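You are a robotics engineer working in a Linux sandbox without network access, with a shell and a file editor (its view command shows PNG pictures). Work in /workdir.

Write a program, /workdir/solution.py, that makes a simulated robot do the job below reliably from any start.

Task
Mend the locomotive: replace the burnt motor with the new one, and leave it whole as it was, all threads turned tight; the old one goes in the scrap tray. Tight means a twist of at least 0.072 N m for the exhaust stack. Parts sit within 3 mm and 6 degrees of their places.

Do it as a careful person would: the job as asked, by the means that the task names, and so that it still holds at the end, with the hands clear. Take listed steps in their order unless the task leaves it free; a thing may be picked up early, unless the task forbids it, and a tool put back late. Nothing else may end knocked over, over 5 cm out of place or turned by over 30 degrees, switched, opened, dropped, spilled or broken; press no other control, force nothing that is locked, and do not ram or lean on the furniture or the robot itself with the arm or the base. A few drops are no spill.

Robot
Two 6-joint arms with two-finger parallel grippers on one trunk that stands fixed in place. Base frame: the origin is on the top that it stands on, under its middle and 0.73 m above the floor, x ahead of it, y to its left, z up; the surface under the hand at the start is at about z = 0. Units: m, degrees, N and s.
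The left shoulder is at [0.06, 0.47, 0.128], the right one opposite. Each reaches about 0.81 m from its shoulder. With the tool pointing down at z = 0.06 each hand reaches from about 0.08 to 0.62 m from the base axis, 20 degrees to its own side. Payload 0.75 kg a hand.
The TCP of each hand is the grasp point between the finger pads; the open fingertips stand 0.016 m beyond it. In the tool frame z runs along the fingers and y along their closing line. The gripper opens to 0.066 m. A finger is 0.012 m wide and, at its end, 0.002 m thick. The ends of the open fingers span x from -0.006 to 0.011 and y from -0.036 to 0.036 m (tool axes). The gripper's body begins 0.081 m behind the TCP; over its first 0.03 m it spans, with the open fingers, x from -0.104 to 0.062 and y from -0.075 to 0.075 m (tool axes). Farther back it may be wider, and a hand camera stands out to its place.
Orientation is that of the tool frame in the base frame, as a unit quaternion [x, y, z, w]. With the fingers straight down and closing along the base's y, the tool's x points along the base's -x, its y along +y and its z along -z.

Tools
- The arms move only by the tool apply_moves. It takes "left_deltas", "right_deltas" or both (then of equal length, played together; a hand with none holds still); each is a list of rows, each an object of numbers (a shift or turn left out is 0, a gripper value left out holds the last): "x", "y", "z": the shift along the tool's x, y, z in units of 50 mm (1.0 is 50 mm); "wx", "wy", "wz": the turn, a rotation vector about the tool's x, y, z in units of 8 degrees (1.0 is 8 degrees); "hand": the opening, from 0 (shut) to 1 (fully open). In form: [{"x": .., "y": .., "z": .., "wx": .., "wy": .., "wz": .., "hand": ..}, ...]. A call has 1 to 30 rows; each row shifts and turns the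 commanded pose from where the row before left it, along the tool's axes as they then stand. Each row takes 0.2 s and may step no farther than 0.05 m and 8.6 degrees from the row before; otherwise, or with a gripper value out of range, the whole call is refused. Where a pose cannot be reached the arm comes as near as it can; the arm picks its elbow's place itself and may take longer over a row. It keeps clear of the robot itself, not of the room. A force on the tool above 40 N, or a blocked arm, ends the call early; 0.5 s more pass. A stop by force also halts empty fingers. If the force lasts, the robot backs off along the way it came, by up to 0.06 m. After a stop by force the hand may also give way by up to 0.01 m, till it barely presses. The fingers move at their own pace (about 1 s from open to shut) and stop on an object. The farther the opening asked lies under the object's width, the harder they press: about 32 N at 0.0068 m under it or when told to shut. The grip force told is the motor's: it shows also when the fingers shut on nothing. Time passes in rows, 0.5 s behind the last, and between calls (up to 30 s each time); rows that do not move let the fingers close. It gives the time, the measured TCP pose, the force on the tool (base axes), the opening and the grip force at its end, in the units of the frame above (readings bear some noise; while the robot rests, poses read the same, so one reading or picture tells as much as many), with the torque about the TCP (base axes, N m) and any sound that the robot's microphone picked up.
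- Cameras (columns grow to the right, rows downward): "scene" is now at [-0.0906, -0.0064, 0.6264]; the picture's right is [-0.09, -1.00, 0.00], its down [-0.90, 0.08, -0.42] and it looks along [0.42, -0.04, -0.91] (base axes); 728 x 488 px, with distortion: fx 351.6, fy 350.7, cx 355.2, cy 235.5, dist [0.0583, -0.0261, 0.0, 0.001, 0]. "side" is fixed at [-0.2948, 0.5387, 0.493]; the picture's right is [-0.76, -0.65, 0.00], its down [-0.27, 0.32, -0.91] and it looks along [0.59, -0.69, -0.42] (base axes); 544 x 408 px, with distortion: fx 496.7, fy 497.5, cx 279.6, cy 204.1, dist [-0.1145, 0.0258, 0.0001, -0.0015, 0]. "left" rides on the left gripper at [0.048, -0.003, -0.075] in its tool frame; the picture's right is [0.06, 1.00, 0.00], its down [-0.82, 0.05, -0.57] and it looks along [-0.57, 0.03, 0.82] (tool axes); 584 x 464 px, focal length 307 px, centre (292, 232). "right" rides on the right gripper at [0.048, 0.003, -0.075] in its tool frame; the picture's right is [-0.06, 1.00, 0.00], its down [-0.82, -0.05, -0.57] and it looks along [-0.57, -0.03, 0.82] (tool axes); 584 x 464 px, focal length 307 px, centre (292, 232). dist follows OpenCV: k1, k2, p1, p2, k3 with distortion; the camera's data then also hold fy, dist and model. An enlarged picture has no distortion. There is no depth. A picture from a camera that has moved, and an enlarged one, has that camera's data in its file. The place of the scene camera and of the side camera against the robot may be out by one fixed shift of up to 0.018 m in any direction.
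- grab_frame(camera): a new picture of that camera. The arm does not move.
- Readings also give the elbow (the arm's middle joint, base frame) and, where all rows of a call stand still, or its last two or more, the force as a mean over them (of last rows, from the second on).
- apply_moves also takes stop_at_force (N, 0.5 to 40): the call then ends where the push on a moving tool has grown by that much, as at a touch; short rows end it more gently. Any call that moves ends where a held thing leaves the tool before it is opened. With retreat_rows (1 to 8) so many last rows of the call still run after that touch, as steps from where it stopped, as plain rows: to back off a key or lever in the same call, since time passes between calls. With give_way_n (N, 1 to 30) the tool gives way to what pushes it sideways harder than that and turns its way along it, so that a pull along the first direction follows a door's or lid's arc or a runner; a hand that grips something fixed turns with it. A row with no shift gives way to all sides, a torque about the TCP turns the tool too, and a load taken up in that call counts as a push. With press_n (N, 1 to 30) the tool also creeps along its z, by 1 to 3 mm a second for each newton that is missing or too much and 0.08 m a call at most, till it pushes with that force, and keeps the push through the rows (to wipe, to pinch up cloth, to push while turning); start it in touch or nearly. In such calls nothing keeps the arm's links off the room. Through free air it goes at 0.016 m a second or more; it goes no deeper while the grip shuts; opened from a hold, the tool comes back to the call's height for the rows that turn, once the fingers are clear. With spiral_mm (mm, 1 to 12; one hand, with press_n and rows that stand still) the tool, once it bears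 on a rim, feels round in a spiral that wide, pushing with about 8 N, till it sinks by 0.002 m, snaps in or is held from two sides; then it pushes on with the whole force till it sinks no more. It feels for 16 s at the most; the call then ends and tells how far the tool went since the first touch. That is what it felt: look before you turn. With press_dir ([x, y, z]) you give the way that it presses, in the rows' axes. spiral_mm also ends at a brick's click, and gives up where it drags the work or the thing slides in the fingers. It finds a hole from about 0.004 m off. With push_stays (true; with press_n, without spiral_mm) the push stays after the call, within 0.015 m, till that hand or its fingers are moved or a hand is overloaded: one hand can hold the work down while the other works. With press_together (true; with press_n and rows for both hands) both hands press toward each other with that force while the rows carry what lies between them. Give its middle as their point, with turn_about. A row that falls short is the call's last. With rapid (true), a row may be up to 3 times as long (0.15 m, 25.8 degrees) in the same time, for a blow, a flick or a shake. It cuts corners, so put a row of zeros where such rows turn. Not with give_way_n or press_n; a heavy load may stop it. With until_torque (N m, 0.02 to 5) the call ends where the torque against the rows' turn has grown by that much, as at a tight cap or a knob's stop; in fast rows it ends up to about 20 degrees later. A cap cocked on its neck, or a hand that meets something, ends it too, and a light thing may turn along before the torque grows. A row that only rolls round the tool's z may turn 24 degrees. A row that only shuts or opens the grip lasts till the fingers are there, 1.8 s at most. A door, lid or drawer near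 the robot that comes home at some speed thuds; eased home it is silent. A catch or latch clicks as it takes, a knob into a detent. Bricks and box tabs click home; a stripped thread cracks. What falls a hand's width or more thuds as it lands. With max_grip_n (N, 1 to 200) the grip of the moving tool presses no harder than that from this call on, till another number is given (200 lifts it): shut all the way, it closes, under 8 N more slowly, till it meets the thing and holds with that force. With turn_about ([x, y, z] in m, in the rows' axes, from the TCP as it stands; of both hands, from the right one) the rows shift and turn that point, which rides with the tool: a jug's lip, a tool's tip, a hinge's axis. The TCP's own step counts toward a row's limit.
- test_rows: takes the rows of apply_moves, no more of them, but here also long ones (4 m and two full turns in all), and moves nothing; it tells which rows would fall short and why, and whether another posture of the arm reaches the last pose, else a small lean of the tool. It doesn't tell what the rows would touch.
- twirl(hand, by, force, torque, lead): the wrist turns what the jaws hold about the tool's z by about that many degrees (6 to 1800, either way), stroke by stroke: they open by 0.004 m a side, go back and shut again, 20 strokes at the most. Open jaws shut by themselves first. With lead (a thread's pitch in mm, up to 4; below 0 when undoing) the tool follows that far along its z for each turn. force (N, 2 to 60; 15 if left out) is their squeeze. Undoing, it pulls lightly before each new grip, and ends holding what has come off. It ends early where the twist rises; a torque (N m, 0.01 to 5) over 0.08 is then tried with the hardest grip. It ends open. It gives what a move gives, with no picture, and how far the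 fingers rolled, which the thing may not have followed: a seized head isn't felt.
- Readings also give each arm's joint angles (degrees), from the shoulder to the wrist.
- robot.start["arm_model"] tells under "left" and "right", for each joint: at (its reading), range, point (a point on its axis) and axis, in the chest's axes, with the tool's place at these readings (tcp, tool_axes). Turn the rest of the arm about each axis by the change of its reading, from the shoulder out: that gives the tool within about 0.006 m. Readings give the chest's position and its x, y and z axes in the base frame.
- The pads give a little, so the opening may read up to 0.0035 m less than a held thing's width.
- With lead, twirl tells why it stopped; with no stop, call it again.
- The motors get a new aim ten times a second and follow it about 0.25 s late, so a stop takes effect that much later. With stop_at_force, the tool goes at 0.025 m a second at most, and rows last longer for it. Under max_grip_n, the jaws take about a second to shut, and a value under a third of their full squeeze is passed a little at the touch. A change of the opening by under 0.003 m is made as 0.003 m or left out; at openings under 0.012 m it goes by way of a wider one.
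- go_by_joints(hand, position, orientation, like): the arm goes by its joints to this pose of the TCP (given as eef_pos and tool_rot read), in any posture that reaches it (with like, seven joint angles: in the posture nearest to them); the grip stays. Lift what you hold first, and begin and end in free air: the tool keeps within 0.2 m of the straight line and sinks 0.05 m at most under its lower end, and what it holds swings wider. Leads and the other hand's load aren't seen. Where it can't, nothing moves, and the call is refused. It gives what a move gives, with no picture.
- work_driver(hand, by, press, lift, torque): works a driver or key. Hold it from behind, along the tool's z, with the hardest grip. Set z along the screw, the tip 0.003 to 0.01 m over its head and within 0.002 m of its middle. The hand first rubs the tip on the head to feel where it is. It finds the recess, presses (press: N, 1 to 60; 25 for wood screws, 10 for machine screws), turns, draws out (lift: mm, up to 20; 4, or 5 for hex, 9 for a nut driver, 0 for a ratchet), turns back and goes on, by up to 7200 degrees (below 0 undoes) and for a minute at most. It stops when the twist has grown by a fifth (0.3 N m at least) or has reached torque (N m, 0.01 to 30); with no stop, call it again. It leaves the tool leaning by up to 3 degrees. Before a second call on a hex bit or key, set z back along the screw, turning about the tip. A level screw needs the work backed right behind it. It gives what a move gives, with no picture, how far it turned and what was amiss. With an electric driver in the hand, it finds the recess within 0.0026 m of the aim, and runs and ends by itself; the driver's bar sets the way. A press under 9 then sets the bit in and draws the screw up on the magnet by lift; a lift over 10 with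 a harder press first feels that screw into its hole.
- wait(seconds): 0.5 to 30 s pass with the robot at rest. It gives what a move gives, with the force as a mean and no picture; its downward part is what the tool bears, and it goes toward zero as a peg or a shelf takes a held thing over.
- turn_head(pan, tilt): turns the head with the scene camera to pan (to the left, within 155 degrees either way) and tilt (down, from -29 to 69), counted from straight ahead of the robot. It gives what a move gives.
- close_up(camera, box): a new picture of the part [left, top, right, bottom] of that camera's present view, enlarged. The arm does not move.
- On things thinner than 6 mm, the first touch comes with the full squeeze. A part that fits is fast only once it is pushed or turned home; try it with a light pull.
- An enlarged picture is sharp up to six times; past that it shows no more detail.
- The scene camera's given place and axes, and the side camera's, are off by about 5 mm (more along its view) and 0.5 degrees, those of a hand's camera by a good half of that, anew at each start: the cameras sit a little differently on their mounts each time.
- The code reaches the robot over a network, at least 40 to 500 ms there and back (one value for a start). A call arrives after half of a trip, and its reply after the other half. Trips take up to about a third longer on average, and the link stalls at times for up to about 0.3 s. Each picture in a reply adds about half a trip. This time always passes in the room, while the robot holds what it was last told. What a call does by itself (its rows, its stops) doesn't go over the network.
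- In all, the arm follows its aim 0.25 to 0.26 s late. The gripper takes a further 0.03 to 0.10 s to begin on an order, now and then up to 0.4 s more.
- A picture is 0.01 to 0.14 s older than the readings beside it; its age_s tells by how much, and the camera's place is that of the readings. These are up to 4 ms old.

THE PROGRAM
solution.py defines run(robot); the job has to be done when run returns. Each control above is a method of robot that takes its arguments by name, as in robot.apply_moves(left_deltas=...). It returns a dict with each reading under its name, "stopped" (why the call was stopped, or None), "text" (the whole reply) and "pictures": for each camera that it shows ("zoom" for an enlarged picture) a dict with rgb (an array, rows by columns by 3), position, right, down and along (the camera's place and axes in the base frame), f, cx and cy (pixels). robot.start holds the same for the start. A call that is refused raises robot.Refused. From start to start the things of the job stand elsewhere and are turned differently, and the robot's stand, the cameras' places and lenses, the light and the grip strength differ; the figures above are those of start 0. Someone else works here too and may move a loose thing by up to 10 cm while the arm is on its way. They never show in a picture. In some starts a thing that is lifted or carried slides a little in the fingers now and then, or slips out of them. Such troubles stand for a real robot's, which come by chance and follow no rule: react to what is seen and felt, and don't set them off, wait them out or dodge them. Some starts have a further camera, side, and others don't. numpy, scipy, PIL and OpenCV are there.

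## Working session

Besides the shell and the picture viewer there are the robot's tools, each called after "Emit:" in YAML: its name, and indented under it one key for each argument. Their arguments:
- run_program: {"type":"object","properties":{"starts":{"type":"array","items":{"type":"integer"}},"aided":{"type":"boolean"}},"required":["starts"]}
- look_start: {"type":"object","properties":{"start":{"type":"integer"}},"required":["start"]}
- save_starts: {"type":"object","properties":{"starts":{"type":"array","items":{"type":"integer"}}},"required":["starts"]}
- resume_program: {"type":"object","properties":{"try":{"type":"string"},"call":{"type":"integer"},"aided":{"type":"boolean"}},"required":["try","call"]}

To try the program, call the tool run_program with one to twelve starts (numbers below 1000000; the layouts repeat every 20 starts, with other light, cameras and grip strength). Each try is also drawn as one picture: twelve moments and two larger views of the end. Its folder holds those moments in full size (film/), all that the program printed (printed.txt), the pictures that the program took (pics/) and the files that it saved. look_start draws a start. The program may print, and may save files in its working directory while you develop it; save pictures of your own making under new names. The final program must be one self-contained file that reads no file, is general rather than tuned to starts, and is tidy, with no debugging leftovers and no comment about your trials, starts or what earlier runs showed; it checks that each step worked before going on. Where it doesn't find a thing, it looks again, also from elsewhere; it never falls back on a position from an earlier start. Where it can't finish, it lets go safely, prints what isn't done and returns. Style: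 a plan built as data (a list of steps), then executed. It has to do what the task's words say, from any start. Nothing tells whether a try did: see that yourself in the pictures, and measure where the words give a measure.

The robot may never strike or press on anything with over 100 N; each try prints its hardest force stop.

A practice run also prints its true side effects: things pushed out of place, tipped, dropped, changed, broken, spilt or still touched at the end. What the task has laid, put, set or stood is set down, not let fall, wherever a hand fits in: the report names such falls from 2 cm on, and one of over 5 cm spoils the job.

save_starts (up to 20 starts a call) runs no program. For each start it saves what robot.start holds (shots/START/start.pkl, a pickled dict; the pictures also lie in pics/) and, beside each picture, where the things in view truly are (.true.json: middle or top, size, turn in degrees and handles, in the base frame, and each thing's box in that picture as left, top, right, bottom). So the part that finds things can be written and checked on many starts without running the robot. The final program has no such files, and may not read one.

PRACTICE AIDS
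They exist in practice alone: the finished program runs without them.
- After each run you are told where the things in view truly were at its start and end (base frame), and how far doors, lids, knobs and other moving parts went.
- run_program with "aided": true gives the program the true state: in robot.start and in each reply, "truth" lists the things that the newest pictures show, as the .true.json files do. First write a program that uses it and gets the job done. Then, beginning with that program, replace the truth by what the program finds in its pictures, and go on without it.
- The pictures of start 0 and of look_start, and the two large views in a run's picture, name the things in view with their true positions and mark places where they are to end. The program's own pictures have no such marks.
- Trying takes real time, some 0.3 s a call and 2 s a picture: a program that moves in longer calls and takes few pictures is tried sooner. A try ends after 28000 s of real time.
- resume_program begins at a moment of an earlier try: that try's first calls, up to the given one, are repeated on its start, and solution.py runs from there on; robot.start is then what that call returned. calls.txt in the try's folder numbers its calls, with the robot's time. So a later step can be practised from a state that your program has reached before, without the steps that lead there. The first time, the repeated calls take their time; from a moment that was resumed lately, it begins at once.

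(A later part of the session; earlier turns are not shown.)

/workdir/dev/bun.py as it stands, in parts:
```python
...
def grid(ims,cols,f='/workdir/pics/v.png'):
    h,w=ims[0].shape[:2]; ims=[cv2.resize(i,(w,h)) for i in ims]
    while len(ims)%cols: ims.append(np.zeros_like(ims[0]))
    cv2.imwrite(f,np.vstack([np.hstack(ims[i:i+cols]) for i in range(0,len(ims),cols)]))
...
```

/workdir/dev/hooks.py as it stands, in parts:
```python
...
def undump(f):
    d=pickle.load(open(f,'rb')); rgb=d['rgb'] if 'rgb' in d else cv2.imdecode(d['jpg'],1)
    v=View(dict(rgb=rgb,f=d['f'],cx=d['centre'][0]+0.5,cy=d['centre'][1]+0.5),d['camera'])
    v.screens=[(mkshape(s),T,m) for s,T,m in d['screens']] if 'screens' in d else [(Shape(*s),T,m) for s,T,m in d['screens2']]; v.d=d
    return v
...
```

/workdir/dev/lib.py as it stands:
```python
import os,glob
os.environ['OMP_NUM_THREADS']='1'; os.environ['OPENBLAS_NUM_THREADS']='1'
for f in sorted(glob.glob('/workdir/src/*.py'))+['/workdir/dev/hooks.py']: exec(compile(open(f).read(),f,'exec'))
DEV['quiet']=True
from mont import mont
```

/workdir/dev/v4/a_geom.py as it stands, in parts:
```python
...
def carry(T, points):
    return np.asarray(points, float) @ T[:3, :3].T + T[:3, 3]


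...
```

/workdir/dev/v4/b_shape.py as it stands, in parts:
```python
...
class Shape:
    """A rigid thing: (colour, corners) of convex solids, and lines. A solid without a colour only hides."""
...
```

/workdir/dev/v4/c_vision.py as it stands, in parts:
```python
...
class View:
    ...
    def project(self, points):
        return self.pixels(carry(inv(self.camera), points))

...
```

```bash
cd /workdir; sed -n '/STEP 7/,/STEP 8/p' runs/036_start32/log.txt | cut -c1-190; cat dev/lv.py dev/bun.py dev/mont.py | head -60; ls runs/036_start32 | head -30; ls runs/036_start32/pics | head
```

```text
[208] === STEP 7 fit the new motor sim 436.0 real 662 pics 38
[208]   choose new motor right w 28 pt [ 2. -0. 14.] tool down [ 0.02 -0.01  1.  ] part down [ 0.02  0.01 -1.  ] rest [-0. -0. -1.] usual
[208]   find right new motor
[210]    L047 l motor s=0.88 c=0.39 v=4.9 d=[ 6.5  2.3 -0.8 -0.5 -0.   0.2] T[122  71  11]y-120t0
[210]   choose new motor right w 28 pt [ 2. -0. 14.] tool down [-0.   -0.01  1.  ] part down [-0.    0.01 -1.  ] rest [-0. -0. -1.] usual
[210]   reach_for right new motor
[212]    L048 l motor s=0.87 c=0.36 v=4.9 d=[-0.1  0.  -0.2 -0.1  0.   0. ] T[122  71  11]y-120t0
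[215]    settle 2 [-0.4 -1.   0.7  0.5 -0.  -0.2]
[216]    shut 0.027 18.8
[217]   lift right
[219]    L049 l motor s=0.94 c=0.31 v=4.6 d=[ 0.1  0.   0.1 -0.2 -0.1  0.4] T[125  64  27]y-119t2
[219]    L050 l motor s=0.94 c=0.31 v=4.6 d=[ 0.1  0.   0.1 -0.2 -0.1  0.4] T[125  64  27]y-119t2
[219]   offer right
[220] STOPPED apply_moves stopped in row 6 (right hand): the held thing left the tool; the commanded pose is now the measured one
[220] TEXT apply_moves ['stopped in row 6 (right hand): the held thing left the tool; the commanded pose is now the measured one']
[220] PRINT Trying to fit the new motor: the right hand was stopped: stopped in row 6 (right hand): the held thing left the tool; the commanded pose is now the measured one.
[220]   recover right
[222]    shut 0.0 25.6
[224]   find right locomotive
[226]    L051 l locomot s=0.83 c=0.81 v=8.4 d=[ 0.4 -0.3 -0.1 -0.1  0.   0.1] T[235 -41  56]y-115t0
[226]   find right new motor
[226]   hunt right new motor
[233]   H01 study new motor lead [117.6  54.1   0. ] score 0.82 mid [95. 76. 12.] down [ 0.    0.05 -1.  ] T[99 78 11]y165t180 39s
[233]   choose new motor right w 28 pt [-13.   0.  11.] tool down [0.07 0.05 1.  ] part down [ 0.    0.05 -1.  ] rest [-0. -0. -1.] 
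[233]   reach_for right new motor
[236]    L052 l motor s=0.83 c=0.29 v=4.5 d=[-0.9  0.8 -0.4  0.3 -0.1 -0. ] T[99 78 11]y165t180
[239]    settle 2 [-0.6  0.5  0.3 -0.1 -0.2  0. ]
[240]    shut 0.027 18.6
[241]   lift right
[243]    L053 l motor s=0.90 c=0.25 v=4.4 d=[ 0.1 -0.3 -0.3  0.1  0.1 -1. ] T[99 75 27]y164t179
[243]    L054 l motor s=0.90 c=0.25 v=4.4 d=[ 0.1 -0.3 -0.3  0.1  0.1 -1. ] T[99 75 27]y164t179
[243]    NOT well held [  -6.1   -0.2   -2.7    0.    -4.3 -179. ]
[243]   park right
[243]   spot [110.  85.   0.   0.   0. -60.]
[255]    lower None 30.8/-1 29.2/2 27.1/1 25.4/-1 25.2/5 25.0/2 23.5/5 23.2/4 23.0/11
[255]   release right
[258]   choose new motor right w 28 pt [ 2. -0. 14.] tool down [-0.01 -0.    1.  ] part down [-0.01  0.   -1.  ] rest [-0. -0. -1.] usual
[258]   find right new motor
[261]    L055 l motor s=0.94 c=0.40 v=4.9 d=[ 1.3 -1.8 -1.7 -0.7  0.1  1.2] T[113  85  11]y-59t180
[261]   choose new motor right w 28 pt [ 2. -0. 14.] tool down [ 0.   -0.01  1.  ] part down [ 0.    0.01 -1.  ] rest [-0. -0. -1.] usual
[261]   reach_for right new motor
[263]    L056 l motor s=0.92 c=0.37 v=4.9 d=[ 0.2  0.2 -0.5 -0.5  0.1 -0. ] T[113  85  11]y-59t180
[264]    settle 0 [-0.  -0.3 -1.2 -0.1 -0.  -0.1]
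[265]    shut 0.027 19.0
[266]   lift right
[268]    L057 l motor s=0.91 c=0.30 v=4.4 d=[ 0.   0.   0.2 -0.1 -0.1 -0. ] T[113  83  30]y-59t179
[268]    L058 l motor s=0.92 c=0.30 v=4.4 d=[ 0.   0.   0.2 -0.1 -0.1 -0. ] T[113  83  30]y-59t179
[268]   park right
[268]   spot [125.  70.   0.   0.   0. -30.]
[278]    lower None 33.8/-1 33.6/2 31.8/0 31.3/3 26.9/1 26.9/1 26.6/5 26.6/9
[278]   release right
[281]   choose new motor right w 28 pt [ 2. -0. 14.] tool down [-0.01 -0.01  1.  ] part down [-0.01  0.01 -1.  ] rest [-0. -0. -1.] usual
[281]   find right new motor
[283]    L059 l motor s=0.94 c=0.37 v=4.9 d=[-0.1  0.2 -0.1 -0.6  0.2  0. ] T[128  71  11]y-30t180
[283]   choose new motor right w 28 pt [ 2. -0. 14.] tool down [ 0.   -0.01  1.  ] part down [ 0.    0.01 -1.  ] rest [-0. -0. -1.] usual
[283]   reach_for right new motor
[285]    L060 l motor s=0.85 c=0.39 v=4.8 d=[ 0.1 -0.2  0.3 -0.1  0.1 -0. ] T[128  71  11]y-30t180
[286]    settle 0 [ 0.1 -0.1  0.5 -0.   0.1  0.2]
[287]    shut 0.027 19.2
[288]   lift right
[290]    L061 l motor s=0.95 c=0.47 v=4.5 d=[ 0.2  0.  -0.2 -0.   0.1  0.2] T[127  68  34]y-30t179
[290]    L062 l motor s=0.95 c=0.47 v=4.6 d=[ 0.2  0.  -0.1 -0.   0.1  0.2] T[127  68  34]y-30t179
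[290]   offer right
[292]    L063 l motor s=0.91 c=0.50 v=4.5 d=[ 0.1  0.   0.3  0.2 -0.   0.1] T[229 -54  81]y-115t180
[292]    L064 l motor s=0.91 c=0.50 v=4.6 d=[0.1 0.  0.3 0.3 0.  0.1] T[229 -54  81]y-115t180
[292]    L065 l locomot s=0.76 c=0.74 v=2.8 d=[ 0.1  0.4  0.1 -0.1 -0.1 -0. ] T[235 -41  56]y-115t0
[294]    L066 l motor s=0.92 c=0.55 v=4.6 d=[ 0.   0.1  0.1  0.2 -0.1  0. ] T[229 -52  59]y-115t179
[294]    L067 l motor s=0.92 c=0.55 v=4.6 d=[ 0.   0.1  0.1  0.2 -0.   0. ] T[229 -52  59]y-115t179
[294]    L068 l locomot s=0.68 c=0.54 v=3.1 d=[-0.3  0.  -0.  -0.  -0.  -0.1] T[235 -41  56]y-115t0
[297]    settle 3 [-0.1  0.   0.1 -0.3  0.1 -0.1]
[306]    lower None 69.1/1 68.8/3 66.2/1 65.1/3 63.7/3 63.4/6 63.3/7 63.2/11
[307]    L069 l motor s=0.92 c=0.51 v=3.9 d=[-0.2  0.1  0.1  0.3  0.9 -0.1] T[229 -54  49]y-116t180
[307]    L070 l motor s=0.92 c=0.51 v=3.9 d=[-0.2  0.1  0.1  0.3  1.  -0.1] T[229 -54  49]y-116t180
[307]    over_seat 0.4 [ 0.7  0.2  0.4 -0.  -0.  -0. ]
[307]   release right
[310]   confirm right new motor
[312]    L071 l locomot s=0.82 c=0.82 v=6.4 d=[-0.1 -0.1  0.  -0.1  0.1  0. ] T[235 -41  56]y-115t0
[312]    L072 l motor s=0.88 c=0.63 v=4.4 d=[ 0.1 -0.2  0.6 -0.2  0.1 -0.1] T[228 -54  49]y-116t180
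[312]    L073 l motor s=0.88 c=0.63 v=4.4 d=[ 0.3 -0.3  1.2 -0.4  0.1 -0.1] T[228 -54  49]y-116t180
[312] === STEP 8 press the motor clip home sim 678.8 real 1013 pics 57
"""view logged fits: lv.py run n n n"""
from bun import *
import sys
ims=[]
for n in sys.argv[2:]:
    v=undump(glob.glob(f'/workdir/runs/{sys.argv[1]}/L{int(n):03d}.pkl')[0]); d=v.d; m=Shape(*d['shape'])
    im=ov(v,[(m,d['fit'][0])],1.1 if v.size[0]<600 else 0.9,0.7); cv2.putText(im,f"{n} {d['name_']} {d['fit'][1]:.2f} {d['fit'][2]:.2f}",(5,20),0,0.6,(255,255,255),2); ims.append(im)
grid(ims,min(3,len(ims)))
from lib import *
def epts(m,eye,step):
    front=np.r_[m.planes[:,:3]@eye+m.planes[:,3]>0,True]
    a,b=front[m.edges[:,2]],front[m.edges[:,3]]
    edges=m.edges[(a!=b)|(a&b&m.sharp)]
    A,B=m.corners[edges[:,0]],m.corners[edges[:,1]]
    length=norm(unit(A-eye)-unit(B-eye),axis=1)/step+1e-9
    ends=np.cumsum(length); u=np.arange(0.5,length.sum()); k=np.searchsorted(ends,u)
    t=1-(ends[k]-u)/length[k]
    return edges[k,:2],t,A[k]+(B-A)[k]*t[:,None],unit(B-A)[k]
def bundle(geom,par,free,views,radii,sig=3.0):
    par=dict(par); nf=len(free); N=nf+6*len(views)
    flat=lambda g: np.vstack([p for _,p in g[0]]+list(g[1]))*MM
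    for R in radii:
        cache={}; st=[]
        for i,o in enumerate(views):
            a=o.get('args',())
            if a not in cache:
                m=Shape(*geom(par,*a)); cache[a]=(m,[(flat(geom({**par,k:par[k]+0.01},*a))-m.corners)/0.01 for k in free])
            m,dV=cache[a]; v,T=o['v'],o['T']; o['m']=m
            e,t,P,D=epts(m,carry(inv(T),v.camera[:3,3]),3/v.f); ok=v.shows(m,T,P); e,t,P,D=e[ok],t[ok],P[ok],D[ok]
            L=inv(v.camera)@T; C=carry(L,P); uv=v.pixels(C); n=unit(v.pixels(carry(L,P+0.1*MM*D))-uv)[:,::-1]*[-1,1]
            d,w=v.nearest_edges(uv,n,R); r=-d
            g=np.c_[n*v.f/C[:,2:],-(n*C[:,:2]).sum(1)*v.f/C[:,2]**2]@L[:3,:3]
            J=np.zeros((len(e),N)); k=nf+6*i; J[:,k:k+6]=np.c_[g,np.cross(P,g)]
            for j in range(nf): J[:,j]=((dV[j][e[:,0]]*(1-t[:,None])+dV[j][e[:,1]]*t[:,None])*g).sum(1)
            st.append((J,r,w)); good=(w>0.3)&(abs(r)<1); o['q']=(round(good.mean(),2),round(float(np.sqrt(np.mean(r[good]**2))),2))
        J,r,w=[np.concatenate(x) for x in zip(*st)]; x=np.zeros(N)
        pri=np.r_[np.full(nf,1/sig**2),np.concatenate([np.repeat(1/np.array(o.get('prior',(0.01,0.1)))**2,3) for o in views])]
        for it in range(6):
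            rr=r+J@x; sg=max(0.6,R*0.4*0.85**it); W=w/(1+(rr/sg)**2)**2/(sg*sg*4)
            H=J.T@(J*W[:,None])+np.diag(pri); x=-np.linalg.solve(H,J.T@(W*r))
        for j,k in enumerate(free): par[k]+=x[j]
        for i,o in enumerate(views): o['T']=o['T']@twist(x[nf+6*i:nf+6*i+6])
    sd=np.sqrt(np.diag(inv(H)))
    print(', '.join(f'{k}={par[k]:.2f}({sd[j]:.2f})' for j,k in enumerate(free))); print([tuple(map(float,o['q'])) for o in views])
    return par
def ov(v,items,z=1.6,gamma=0.6):
    rgb=v.rgb; v.rgb=((rgb/255.)**gamma*255).astype(np.uint8); im=overlay(v,items,z); v.rgb=rgb; return im
def grid(ims,cols,f='/workdir/pics/v.png'):
    h,w=ims[0].shape[:2]; ims=[cv2.resize(i,(w,h)) for i in ims]
    while len(ims)%cols: ims.append(np.zeros_like(ims[0]))
    cv2.imwrite(f,np.vstack([np.hstack(ims[i:i+cols]) for i in range(0,len(ims),cols)]))
def tap(x0,x1,y0,y1,z0,z1,c,h):
    x0,x1=sorted((x0,x1)); y0,y1=sorted((y0,y1))
    return np.vstack([box(x0,x1,y0,y1,z0,z1-h),box(x0+c,x1-c,y0+c,y1-c,z1,z1)[::2]])
import sys,cv2,numpy as np
def mont(files,cols,out='/workdir/pics/v.png',w=None):
    ims=[cv2.imread(f) if isinstance(f,str) else f for f in files]
    w=w or max(i.shape[1] for i in ims)
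    ims=[cv2.resize(i,(w,int(i.shape[0]*w/i.shape[1])),interpolation=cv2.INTER_AREA) for i in ims]
    h=max(i.shape[0] for i in ims)
H01_0.pkl
H01_1.pkl
H01_2.pkl
L001.pkl
L002.pkl
L003.pkl
L004.pkl
L005.pkl
L006.pkl
L007.pkl
L008.pkl
L009.pkl
L010.pkl
L011.pkl
L012.pkl
L013.pkl
L014.pkl
L015.pkl
L016.pkl
L017.pkl
L018.pkl
L019.pkl
L020.pkl
L021.pkl
L022.pkl
L023.pkl
L024.pkl
L025.pkl
L026.pkl
L027.pkl
000_left.json
000_left.png
000_right.json
000_right.png
000_scene.json
000_scene.png
000_side.json
000_side.png
004_scene.json
004_scene.png
```

```bash
cd /workdir; sed -n '/STEP 8/,/STEP 9/p' runs/036_start20/log.txt | cut -c1-190;  sed -n '/STEP 7/,/STEP 8/p' runs/036_start37/log.txt | cut -c1-190
```

```text
[238] === STEP 8 press the motor clip home sim 601.4 real 869 pics 46
[238]   choose motor clip right w 45 pt [ 2. -0. 20.] tool down [ 0.   -0.05  1.  ] part down [ 0.    0.05 -1.  ] rest [-0. -0. -1.] usual
[238]   find right motor clip
[240]    L063 l clip s=0.83 c=0.93 v=13.0 d=[-0.3  0.4 -0.9  2.   0.1 -0.1] T[ 265 -422   15]y-89t0
[240]   choose motor clip right w 45 pt [ 2. -0. 20.] tool down [ 0.   -0.02  1.  ] part down [ 0.    0.02 -1.  ] rest [-0. -0. -1.] usual
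[240]   reach_for right motor clip
[242]    L064 l clip s=0.83 c=0.87 v=12.9 d=[-0.3  0.8 -0.  -0.4  0.3 -0. ] T[ 265 -422   15]y-89t0
[245]    settle 2 [-0.  -0.2 -0.4 -0.2 -0.8  0.9]
[246]    shut 0.0442 32.7
[247]   lift right
[249]    L065 l clip s=0.86 c=0.71 v=12.4 d=[-0.  -0.   0.  -0.   0.1  0.8] T[ 264 -419   48]y-90t1
[249]    L066 l clip s=0.86 c=0.71 v=12.4 d=[-0.  -0.   0.  -0.   0.1  0.8] T[ 264 -419   48]y-90t1
[249]   offer right
[252]    L067 l clip s=0.89 c=0.95 v=12.3 d=[ 0.6  0.1 -6.   0.2 -2.  -0.9] T[228 -57  71]y-68t3
[252]    L068 l clip s=0.88 c=0.95 v=12.3 d=[ 0.6  0.1 -6.1  0.2 -1.9 -0.9] T[228 -57  71]y-68t3
[252]    NOT well held [-0.5 -0.   6.5  0.1  2.6  0.1]
[252] PRINT Trying to press the motor clip home: the motor clip has slid in the fingers.
[252]   recover right
[253]   park right
[253]   spot [ 140. -110.    0.    0.    0.   30.]
[254] PRINT Trying to press the motor clip home: the motor clip slipped out of the fingers.
[254]   recover right
[256]    shut 0.0389 32.5
[256]   park right
[256]   spot [110. -95.   0.   0.   0.  60.]
[262]    lower None 44.0/2 43.9/5 43.8/7 43.7/11
[262]   release right
[265]   find right locomotive
[267]    L069 l locomot s=0.70 c=0.71 v=8.9 d=[ 0.4 -0.3  0.5  0.3  0.2 -0.6] T[218 -34  56]y-67t0
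[267]   find right motor clip
[267]   hunt right motor clip
[274]   H01 study motor clip lead [111.3 -95.2   5.5] score 0.78 mid [111. -96.  16.] down [ 0.   -0.01 -1.  ] T[ 91 -86  15]y61t0 60s
[274]   choose motor clip right w 45 pt [ 2. -0. 20.] tool down [0.   0.01 1.  ] part down [ 0.   -0.01 -1.  ] rest [-0. -0. -1.] usual
[274]   reach_for right motor clip
[276]    L070 l clip s=0.78 c=0.90 v=13.0 d=[ 0.4 -0.6 -0.3  0.2 -0.   0.1] T[ 91 -86  15]y61t0
[279]    settle 2 [-0.3 -0.9 -0.2  0.2 -0.2  0.1]
[280]    shut 0.044 33.4
[281]   lift right
[283]    L071 l clip s=0.85 c=0.69 v=12.4 d=[-0.9  0.  -0.  -0.1  0.4 -0. ] T[ 92 -85  41]y60t1
[283]    L072 l clip s=0.84 c=0.69 v=12.3 d=[-1.   0.  -0.  -0.1  0.4 -0. ] T[ 92 -85  41]y60t1
[283]   park right
[283]   spot [ 140. -110.    0.    0.    0.   30.]
[293]    lower None 39.4/2 38.6/3 35.7/3 33.8/2 32.9/4 32.8/8 32.8/10
[293]   release right
[296]   confirm right new motor
[298]    L073 l locomot s=0.80 c=0.82 v=6.6 d=[-0.3  0.4 -0.4 -0.1  0.1  0.7] T[218 -34  56]y-67t0
[298]    L074 l motor s=0.95 c=0.67 v=4.3 d=[ 0.5 -0.9  0.5  0.   0.2 -0.2] T[223 -49  49]y-67t0
[298]    L075 l motor s=0.96 c=0.67 v=4.3 d=[ 0.5 -0.9  0.9 -0.   0.2 -0.2] T[223 -49  49]y-67t0
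[298]   choose motor clip right w 45 pt [ 2. -0. 20.] tool down [ 0.01 -0.02  1.  ] part down [ 0.01  0.02 -1.  ] rest [-0. -0. -1.] usual
[298]   find right motor clip
[300]    L076 l clip s=0.79 c=1.00 v=13.1 d=[ 0.4  0.1 -0.3  0.2  0.2 -0.1] T[ 121 -101   15]y-148t0
[300]   choose motor clip right w 45 pt [ 2. -0. 20.] tool down [0. 0. 1.] part down [ 0. -0. -1.] rest [-0. -0. -1.] usual
[300]   reach_for right motor clip
[302]    L077 l clip s=0.80 c=0.97 v=13.0 d=[-0.4 -0.2 -0.2 -0.   0.3  0.1] T[ 121 -101   15]y-148t0
[305]    settle 2 [ 0.4 -0.2  0.6 -0.1  0.   0.2]
[306]    shut 0.044 33.1
[307]   lift right
[309]    L078 l clip s=0.87 c=0.89 v=12.4 d=[-0.   0.1 -0.   0.2 -0.1 -0. ] T[ 121 -103   44]y-148t0
[309]    L079 l clip s=0.87 c=0.89 v=12.4 d=[-0.   0.1 -0.   0.2 -0.1 -0. ] T[ 121 -103   44]y-148t0
[309]   offer right
[311]    L080 l clip s=0.89 c=0.93 v=12.4 d=[-0.   0.1 -0.   0.1  0.1 -0. ] T[226 -54  83]y113t0
[311]    L081 l clip s=0.89 c=0.93 v=12.4 d=[ 0.   0.  -0.   0.1  0.  -0. ] T[226 -54  83]y113t0
[311]    L082 l locomot s=0.83 c=0.66 v=2.7 d=[-0.5 -0.3  0.2 -0.1 -0.   0. ] T[218 -34  56]y-67t0
[313]    L083 l clip s=0.89 c=0.94 v=12.4 d=[-0. -0. -0. -0.  0.  0.] T[226 -53  65]y113t0
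[313]    L084 l clip s=0.89 c=0.94 v=12.4 d=[-0. -0. -0. -0.  0.  0.] T[226 -53  65]y113t0
[313]    L085 l locomot s=0.86 c=0.61 v=2.6 d=[ 0.  -0.5 -0.  -0.2 -0.   0.1] T[218 -34  56]y-67t0
[316]    settle 3 [-0.3 -0.7 -0.3 -0.2 -0.1 -0. ]
[325]    lower None 75.0/0 74.7/3 73.7/2 73.6/4 69.5/2 69.4/5 69.2/6 69.2/9
[326]    L086 l clip s=0.89 c=0.92 v=12.4 d=[-0.   0.  -0.   0.   0.1 -0. ] T[227 -55  54]y113t1
[326]    L087 l clip s=0.89 c=0.92 v=12.4 d=[-0.   0.  -0.   0.   0.1 -0. ] T[227 -55  54]y113t1
[326]    over_seat 0.9 [ 0.5  0.4  0.6 -0.4 -0.3 -0.1]
[329] TEXT apply_moves ['heard: snap']
[329]    press True 69.1/11 69.0/13 68.5/18
[329]   release right
[332]   confirm right motor clip
[334]    L088 l locomot s=0.85 c=0.71 v=4.8 d=[ 0.7  0.9 -0.1 -0.1  0.1 -0.1] T[218 -35  56]y-67t0
[334]    L089 l clip s=0.75 c=0.99 v=13.2 d=[ 0.2  0.1  0.2  0.1 -0.   0. ] T[227 -55  53]y113t0
[334]    L090 l clip s=0.82 c=0.95 v=13.2 d=[-1.   0.1  0.3  0.1  3.8  0. ] T[227 -55  53]y113t0
[334] === STEP 9 fit the battery pack sim 897.6 real 1415 pics 64
[221] === STEP 7 fit the new motor sim 474.7 real 694 pics 38
[221]   choose new motor right w 28 pt [ 2. -0. 14.] tool down [-0.01  0.03  1.  ] part down [-0.01 -0.03 -1.  ] rest [-0. -0. -1.] usual
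[221]   find right new motor
[223]    L047 l motor s=0.88 c=0.43 v=4.8 d=[  6.  -10.2  -3.   -0.7  -0.    1.1] T[154  12  11]y-30t0
[223]   choose new motor right w 28 pt [ 2. -0. 14.] tool down [-0.   -0.01  1.  ] part down [-0.    0.01 -1.  ] rest [-0. -0. -1.] usual
[223]   reach_for right new motor
[225]    L048 l motor s=0.85 c=0.50 v=4.8 d=[ 0.   0.2 -0.1 -0.2 -0.   0.1] T[154  12  11]y-30t0
[228]    settle 2 [ 0.1 -0.  -0.1  0.1  0.8 -0.2]
[229]    shut 0.027 19.0
[230]   lift right
[231] STOPPED apply_moves stopped in row 7 (right hand): the held thing left the tool; the commanded pose is now the measured one
[231] TEXT apply_moves ['stopped in row 7 (right hand): the held thing left the tool; the commanded pose is now the measured one']
[231] PRINT Trying to fit the new motor: the right hand was stopped: stopped in row 7 (right hand): the held thing left the tool; the commanded pose is now the measured one.
[231]   recover right
[233]    shut 0.0 25.7
[235]   find right locomotive
[237]    L049 l locomot s=0.84 c=0.85 v=8.3 d=[-0.9  0.  -0.2 -0.1  0.1 -0. ] T[325 -81  56]y-19t0
[237]   find right new motor
[237]   hunt right new motor
[244]   H01 study new motor lead [155.3   6.2   0. ] score 0.94 mid [147.  10.  11.] down [-0.01 -0.01  1.  ] T[155   8  11]y-35t0 43s
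[244]   choose new motor right w 28 pt [ 2. -0. 14.] tool down [-0.01 -0.01  1.  ] part down [-0.01  0.01 -1.  ] rest [-0. -0. -1.] usual
[244]   reach_for right new motor
[246]    L050 l motor s=0.90 c=0.45 v=4.9 d=[ 1.4  0.8  0.1 -0.6  0.   0. ] T[155   8  11]y-35t0
[247]    settle 0 [ 0.2 -0.6 -1.1  0.  -0.1  0.1]
[248]    shut 0.027 19.3
[249]   lift right
[251]    L051 l motor s=0.93 c=0.52 v=4.5 d=[ 0.2  0.1 -0.1  0.2  0.1  0.1] T[155   6  34]y-35t1
[251]    L052 l motor s=0.93 c=0.52 v=4.5 d=[ 0.2  0.1 -0.2  0.2  0.1  0.1] T[155   6  34]y-35t1
[251]   park right
[251]   spot [140.  25.   0.   0.   0. -30.]
[261]    lower None 34.4/1 30.5/-1 30.4/1 29.7/2 26.9/3 26.6/5 26.6/6 26.6/10
[261]   release right
[264]   choose new motor right w 28 pt [ 2. -0. 14.] tool down [-0.   -0.02  1.  ] part down [-0.    0.02 -1.  ] rest [-0. -0. -1.] usual
[264]   find right new motor
[266]    L053 l motor s=0.90 c=0.46 v=4.9 d=[-0.4  0.1 -0.1 -0.6 -0.1  0. ] T[147  22  11]y-31t0
[266]   choose new motor right w 28 pt [ 2. -0. 14.] tool down [-0.   -0.01  1.  ] part down [-0.    0.01 -1.  ] rest [-0. -0. -1.] usual
[266]   reach_for right new motor
[268]    L054 l motor s=0.85 c=0.47 v=4.8 d=[ 0.3  0.1 -0.1 -0.2  0.  -0.1] T[147  22  11]y-31t0
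[269]    settle 0 [-0.1  0.8 -0.6 -0.2  0.1  0. ]
[270]    shut 0.027 19.2
[271]   lift right
[273]    L055 l motor s=0.95 c=0.53 v=4.4 d=[-0.4  0.1  0.   0.1  0.1  0.1] T[146  20  37]y-31t1
[273]    L056 l motor s=0.95 c=0.53 v=4.4 d=[-0.4  0.1  0.   0.1  0.1  0.1] T[146  20  37]y-31t1
[273]   offer right
[276]    L057 l motor s=0.90 c=0.59 v=4.4 d=[ 0.2 -0.   0.4 -0.1 -0.1 -0.1] T[339 -85  79]y-19t1
[276]    L058 l motor s=0.90 c=0.58 v=4.4 d=[ 0.2  0.   0.4 -0.  -0.1 -0.1] T[339 -85  79]y-19t1
[276]    L059 l locomot s=0.80 c=0.74 v=2.9 d=[ 0.4 -0.2  0.  -0.1  0.   0.1] T[325 -81  56]y-19t0
[278]    L060 l motor s=0.91 c=0.61 v=4.4 d=[ 0.   0.   0.1 -0.  -0.   0. ] T[338 -85  58]y-19t1
[278]    L061 l motor s=0.91 c=0.61 v=4.5 d=[ 0.   0.   0.1 -0.  -0.   0. ] T[338 -85  58]y-19t1
[278]    L062 l locomot s=0.73 c=0.55 v=3.1 d=[ 0.5  0.2  0.2 -0.2 -0.1  0. ] T[325 -81  56]y-19t0
[281]    settle 3 [-0.   0.  -1.   0.2 -0.6  0.1]
[291]    lower None 71.8/-0 71.5/1 68.7/1 66.9/1 64.9/2 64.8/5 64.6/5 64.6/6 64.4/9
[292]    L063 l motor s=0.93 c=0.59 v=3.7 d=[ 0.2  0.   0.1  0.2 -0.9 -0.1] T[340 -85  49]y-19t0
[292]    L064 l motor s=0.93 c=0.59 v=3.7 d=[ 0.2  0.   0.1  0.2 -0.9 -0.1] T[340 -85  49]y-19t0
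[292]    over_seat 0.6 [ 1.   0.6  0.5 -0.2 -0.1 -0.3]
[292]   release right
[295]   confirm right new motor
[297]    L065 l locomot s=0.84 c=0.86 v=6.7 d=[-0.4 -0.1 -0.1 -0.  -0.   0.1] T[325 -81  56]y-19t0
[297]    L066 l motor s=0.93 c=0.70 v=4.4 d=[ 0.1  1.   0.5 -0.   0.1 -0.3] T[340 -85  49]y-20t0
[297]    L067 l motor s=0.95 c=0.69 v=4.3 d=[ 0.3  0.8  1.  -1.  -0.1 -0.4] T[340 -85  49]y-20t0
[297] === STEP 8 press the motor clip home sim 669.1 real 1013 pics 53
```

```bash
cd /workdir/dev; cat > raw.py <<'E'
"""raw crops of logged fits: raw.py run:n ..."""
from bun import *
import sys
ims=[]
for a in sys.argv[1:]:
    r,n=a.split(':'); v=undump(f'/workdir/runs/{r}/L{int(n):03d}.pkl'); d=v.d; m=Shape(*d['shape'])
    uv=v.project(carry(d['fit'][0],m.corners)); c=(uv.min(0)+uv.max(0))/2; h=(uv.max(0)-uv.min(0)).max()/2*1.15
    M=np.array([[220/h,0,220-c[0]*220/h],[0,220/h,220-c[1]*220/h]])
    im=cv2.warpAffine(((v.rgb/255.)**0.7*255).astype(np.uint8)[:,:,::-1],M,(440,440),flags=cv2.INTER_CUBIC)
    cv2.putText(im,a,(5,20),0,0.6,(255,255,255),2); ims.append(im)
grid(ims,min(3,len(ims)))
E
python3 raw.py 036_start32:47 036_start32:48 036_start32:49 036_start32:59 036_start32:60 036_start32:61
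```

```text
(no output)
```

View /workdir/pics/v.png

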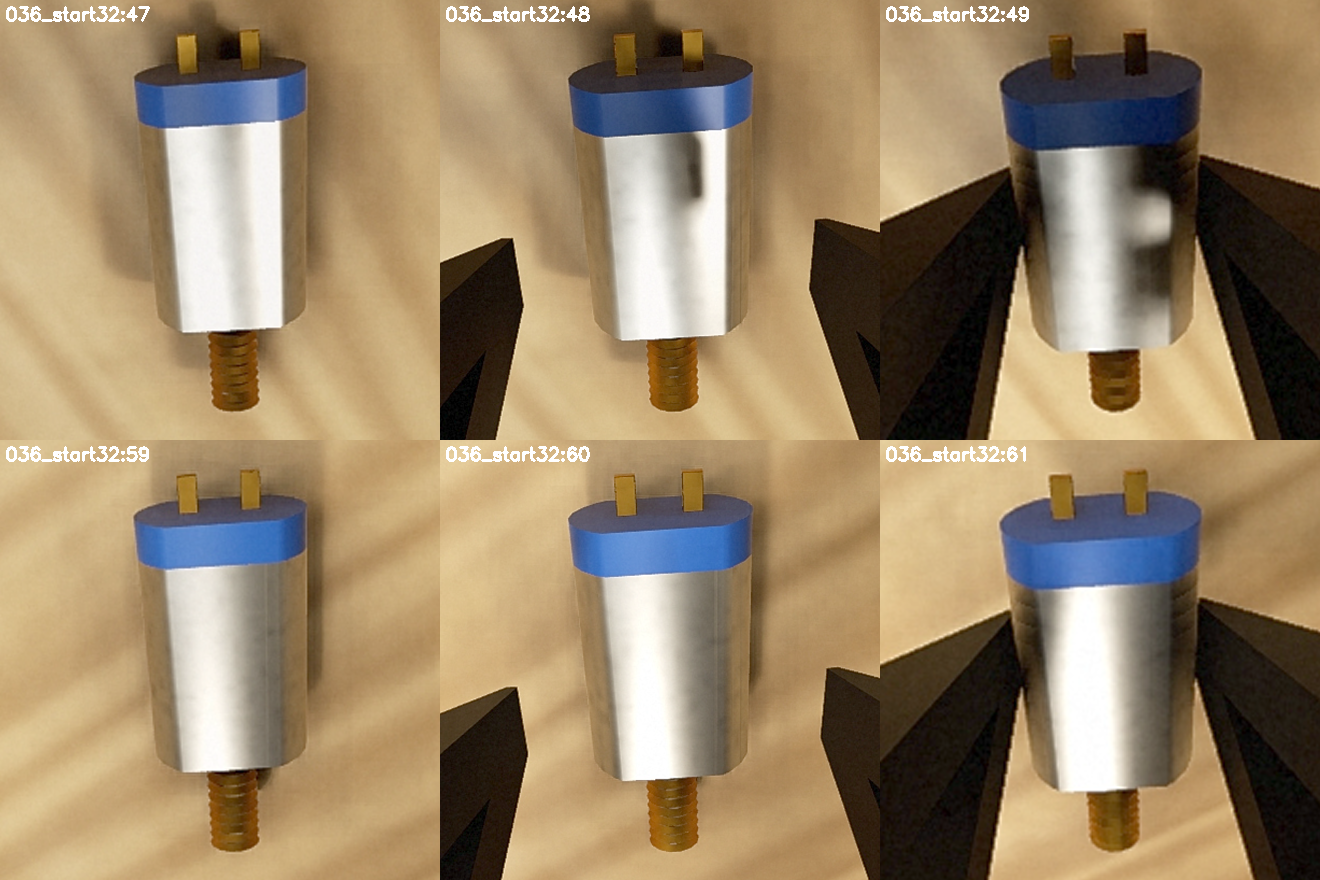

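```bash
cd /workdir; grep -h -A12 Traceback runs/03[2-6]*/log.txt | grep -E "Error|line" | tail -20; grep -h "heard" runs/03[3-6]*/log.txt | sed 's/.*heard/heard/' | sort | uniq -c; cat src/*.py | awk '{ if (length($0)>120) n++; if (length($0)>m) m=length($0) } END {print n, m}'; cat src/*.py | awk 'length($0)>120 {print length($0)": "$0}' | cut -c1-150; python3 -m pyflakes --version 2>&1 | head -1
```

```text
     44 heard: pop']
     31 heard: snap']
      1 heard: thud', 'stopped in row 10 (right hand): the held thing left the tool; the commanded pose is now the measured one']
      1 heard: thud', 'stops so far: 1']
     15 heard: thud']
      1 heard: thud, thud, thud']
27 132
125:     return np.vstack([box(x0, x1, y0, y1, z0, z1 - bevel), box(x0 + bevel, x1 - bevel, y0 + bevel, y1 - bevel, z1, z1)[::2]])
123:                 step = np.linalg.solve(J.T @ (J * weight[:, None]) + np.diag(firm), J.T @ (weight * miss) + firm * strayed)
127:         """How well an outline and its colours match the picture, to within blur pixels, at each pose in the camera's frame."""
122:         return (1 / (1 + (self.edge_distance()[way, v, u] / blur) ** 2)).mean(1) + 0.6 * self.colour_match(painted, local)
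128:             merit = self.likeness(points, ways, painted, before @ moves @ after, blur) - 0.002 * ((trials / unsure) ** 2).sum(1)
125:     cab = [box(-92, -40, -37, 37, 38, 76.5)] + both_sides(box(-92, -87, 32, 37, 76.5, 102), box(-45, -40, 32, 37, 76.5, 102))
127:     cradle = (both_sides(bevelled(-22, 22, 14.5, 18, 38, 46.1, 1.2), *both_ends(bevelled(10.5, 14.5, 18, 22.5, 38, 46.1, 1.5)))
121:                           + both_sides(bevelled(-27.8, 27.8, 16.5, 20.1, 26, 30.5, 1.2), box(-10, 10, 18.5, 22.4, 0, 23))
121:     STACK: part(seat=(68, 0, 92), grip=(0, 0, 21), width=19.4, squeeze=30, entry=6, proud=4.4, leeway=(1.8, 5, 2.5, 90)),
122:     can, rim = lattice((-13, 0, 13), [0], [11]), lattice([0], (-12.5, 12.5), [11]) + lattice([0], (-8, 0, 8), (1.8, 20.2))
122:     pinches = [(spin("x", roll) @ Y, 28, 0, can) for roll in (0, 20, -20, 40, -40)] + [(Z, 22, 0, can), (X, 40, 1.5, rim)]
125:         ways += [(cost + strain(lie @ grip.pose, grip.width, low * (low < 0.012)) + 0.01 * norm(twin - np.eye(3)), lie, grip)
121:         return self.reaches(T) and self.reaches(shifted(T, z=0.035)) and self.reaches(self.stretched(shifted(T, z=0.14)))
127:         return [pose(shoulder + spin("z", sweep * t) @ (start + t * (stop - start)), self.true_tool(q + t * (end - q))[:3, :3])
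129:             self.at.update({part: shift @ place for part, place in self.at.items() if part in PARTS and self.bears(name, place)})
124:         return np.any([shape.hides(carry(inv(T), eye), carry(inv(T), points)) for shape, T, _ in self.screens(but)], axis=0)
122:             _, yaw, A = min(stands, key=lambda s: s[0] + sum(max(0, 1 - abs(wrap(s[1] - yaw)) / 100) for yaw in headings))
125:         """Where to look for a lost part: where it was, where the hand's camera sees its colour, on the deck, farther off."""
123:         """Finds a part that has gone astray, however it lies; the more places are tried, the less it takes to convince."""
122:         """The best way to take a part as it lies: the arm (that one, if it can), the part's pose and the grip, if any."""
129:             self.travel(shifted(T @ grip.pose, *way_out(T @ grip.pose, carry(T, SHAPES[name].corners))), opening_for(grip.width))
123:         """Gets a part well into a hand (that arm's, if one is named), if need be by putting it down and taking it anew."""
122:         """A clear place on the table, near at hand, for a part with these corners and for each (arm, tool pose) at it."""
123:         spot = self.free_spot(carry(rest, SHAPES[name].corners), [(self.arm, lie @ grip.pose), (taker, twin @ again.pose)])
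121:         """Sees whether the part sits where it belongs in the locomotive, or at most that much higher; tells how high."""
132:         if (abs(carry(inv(berth()) @ self.bench.at[name], SHAPES[name].middle) - SHAPES[name].middle) > [0.03, 0.025, 0.008]).any():
121:                 self.bench.put(name, shifted(SHAPES[name].laid(-Z, self.arm.tool[:3, :3] @ self.in_hand[:3, :3]), *foot))
python3.13: No module named pyflakes
```

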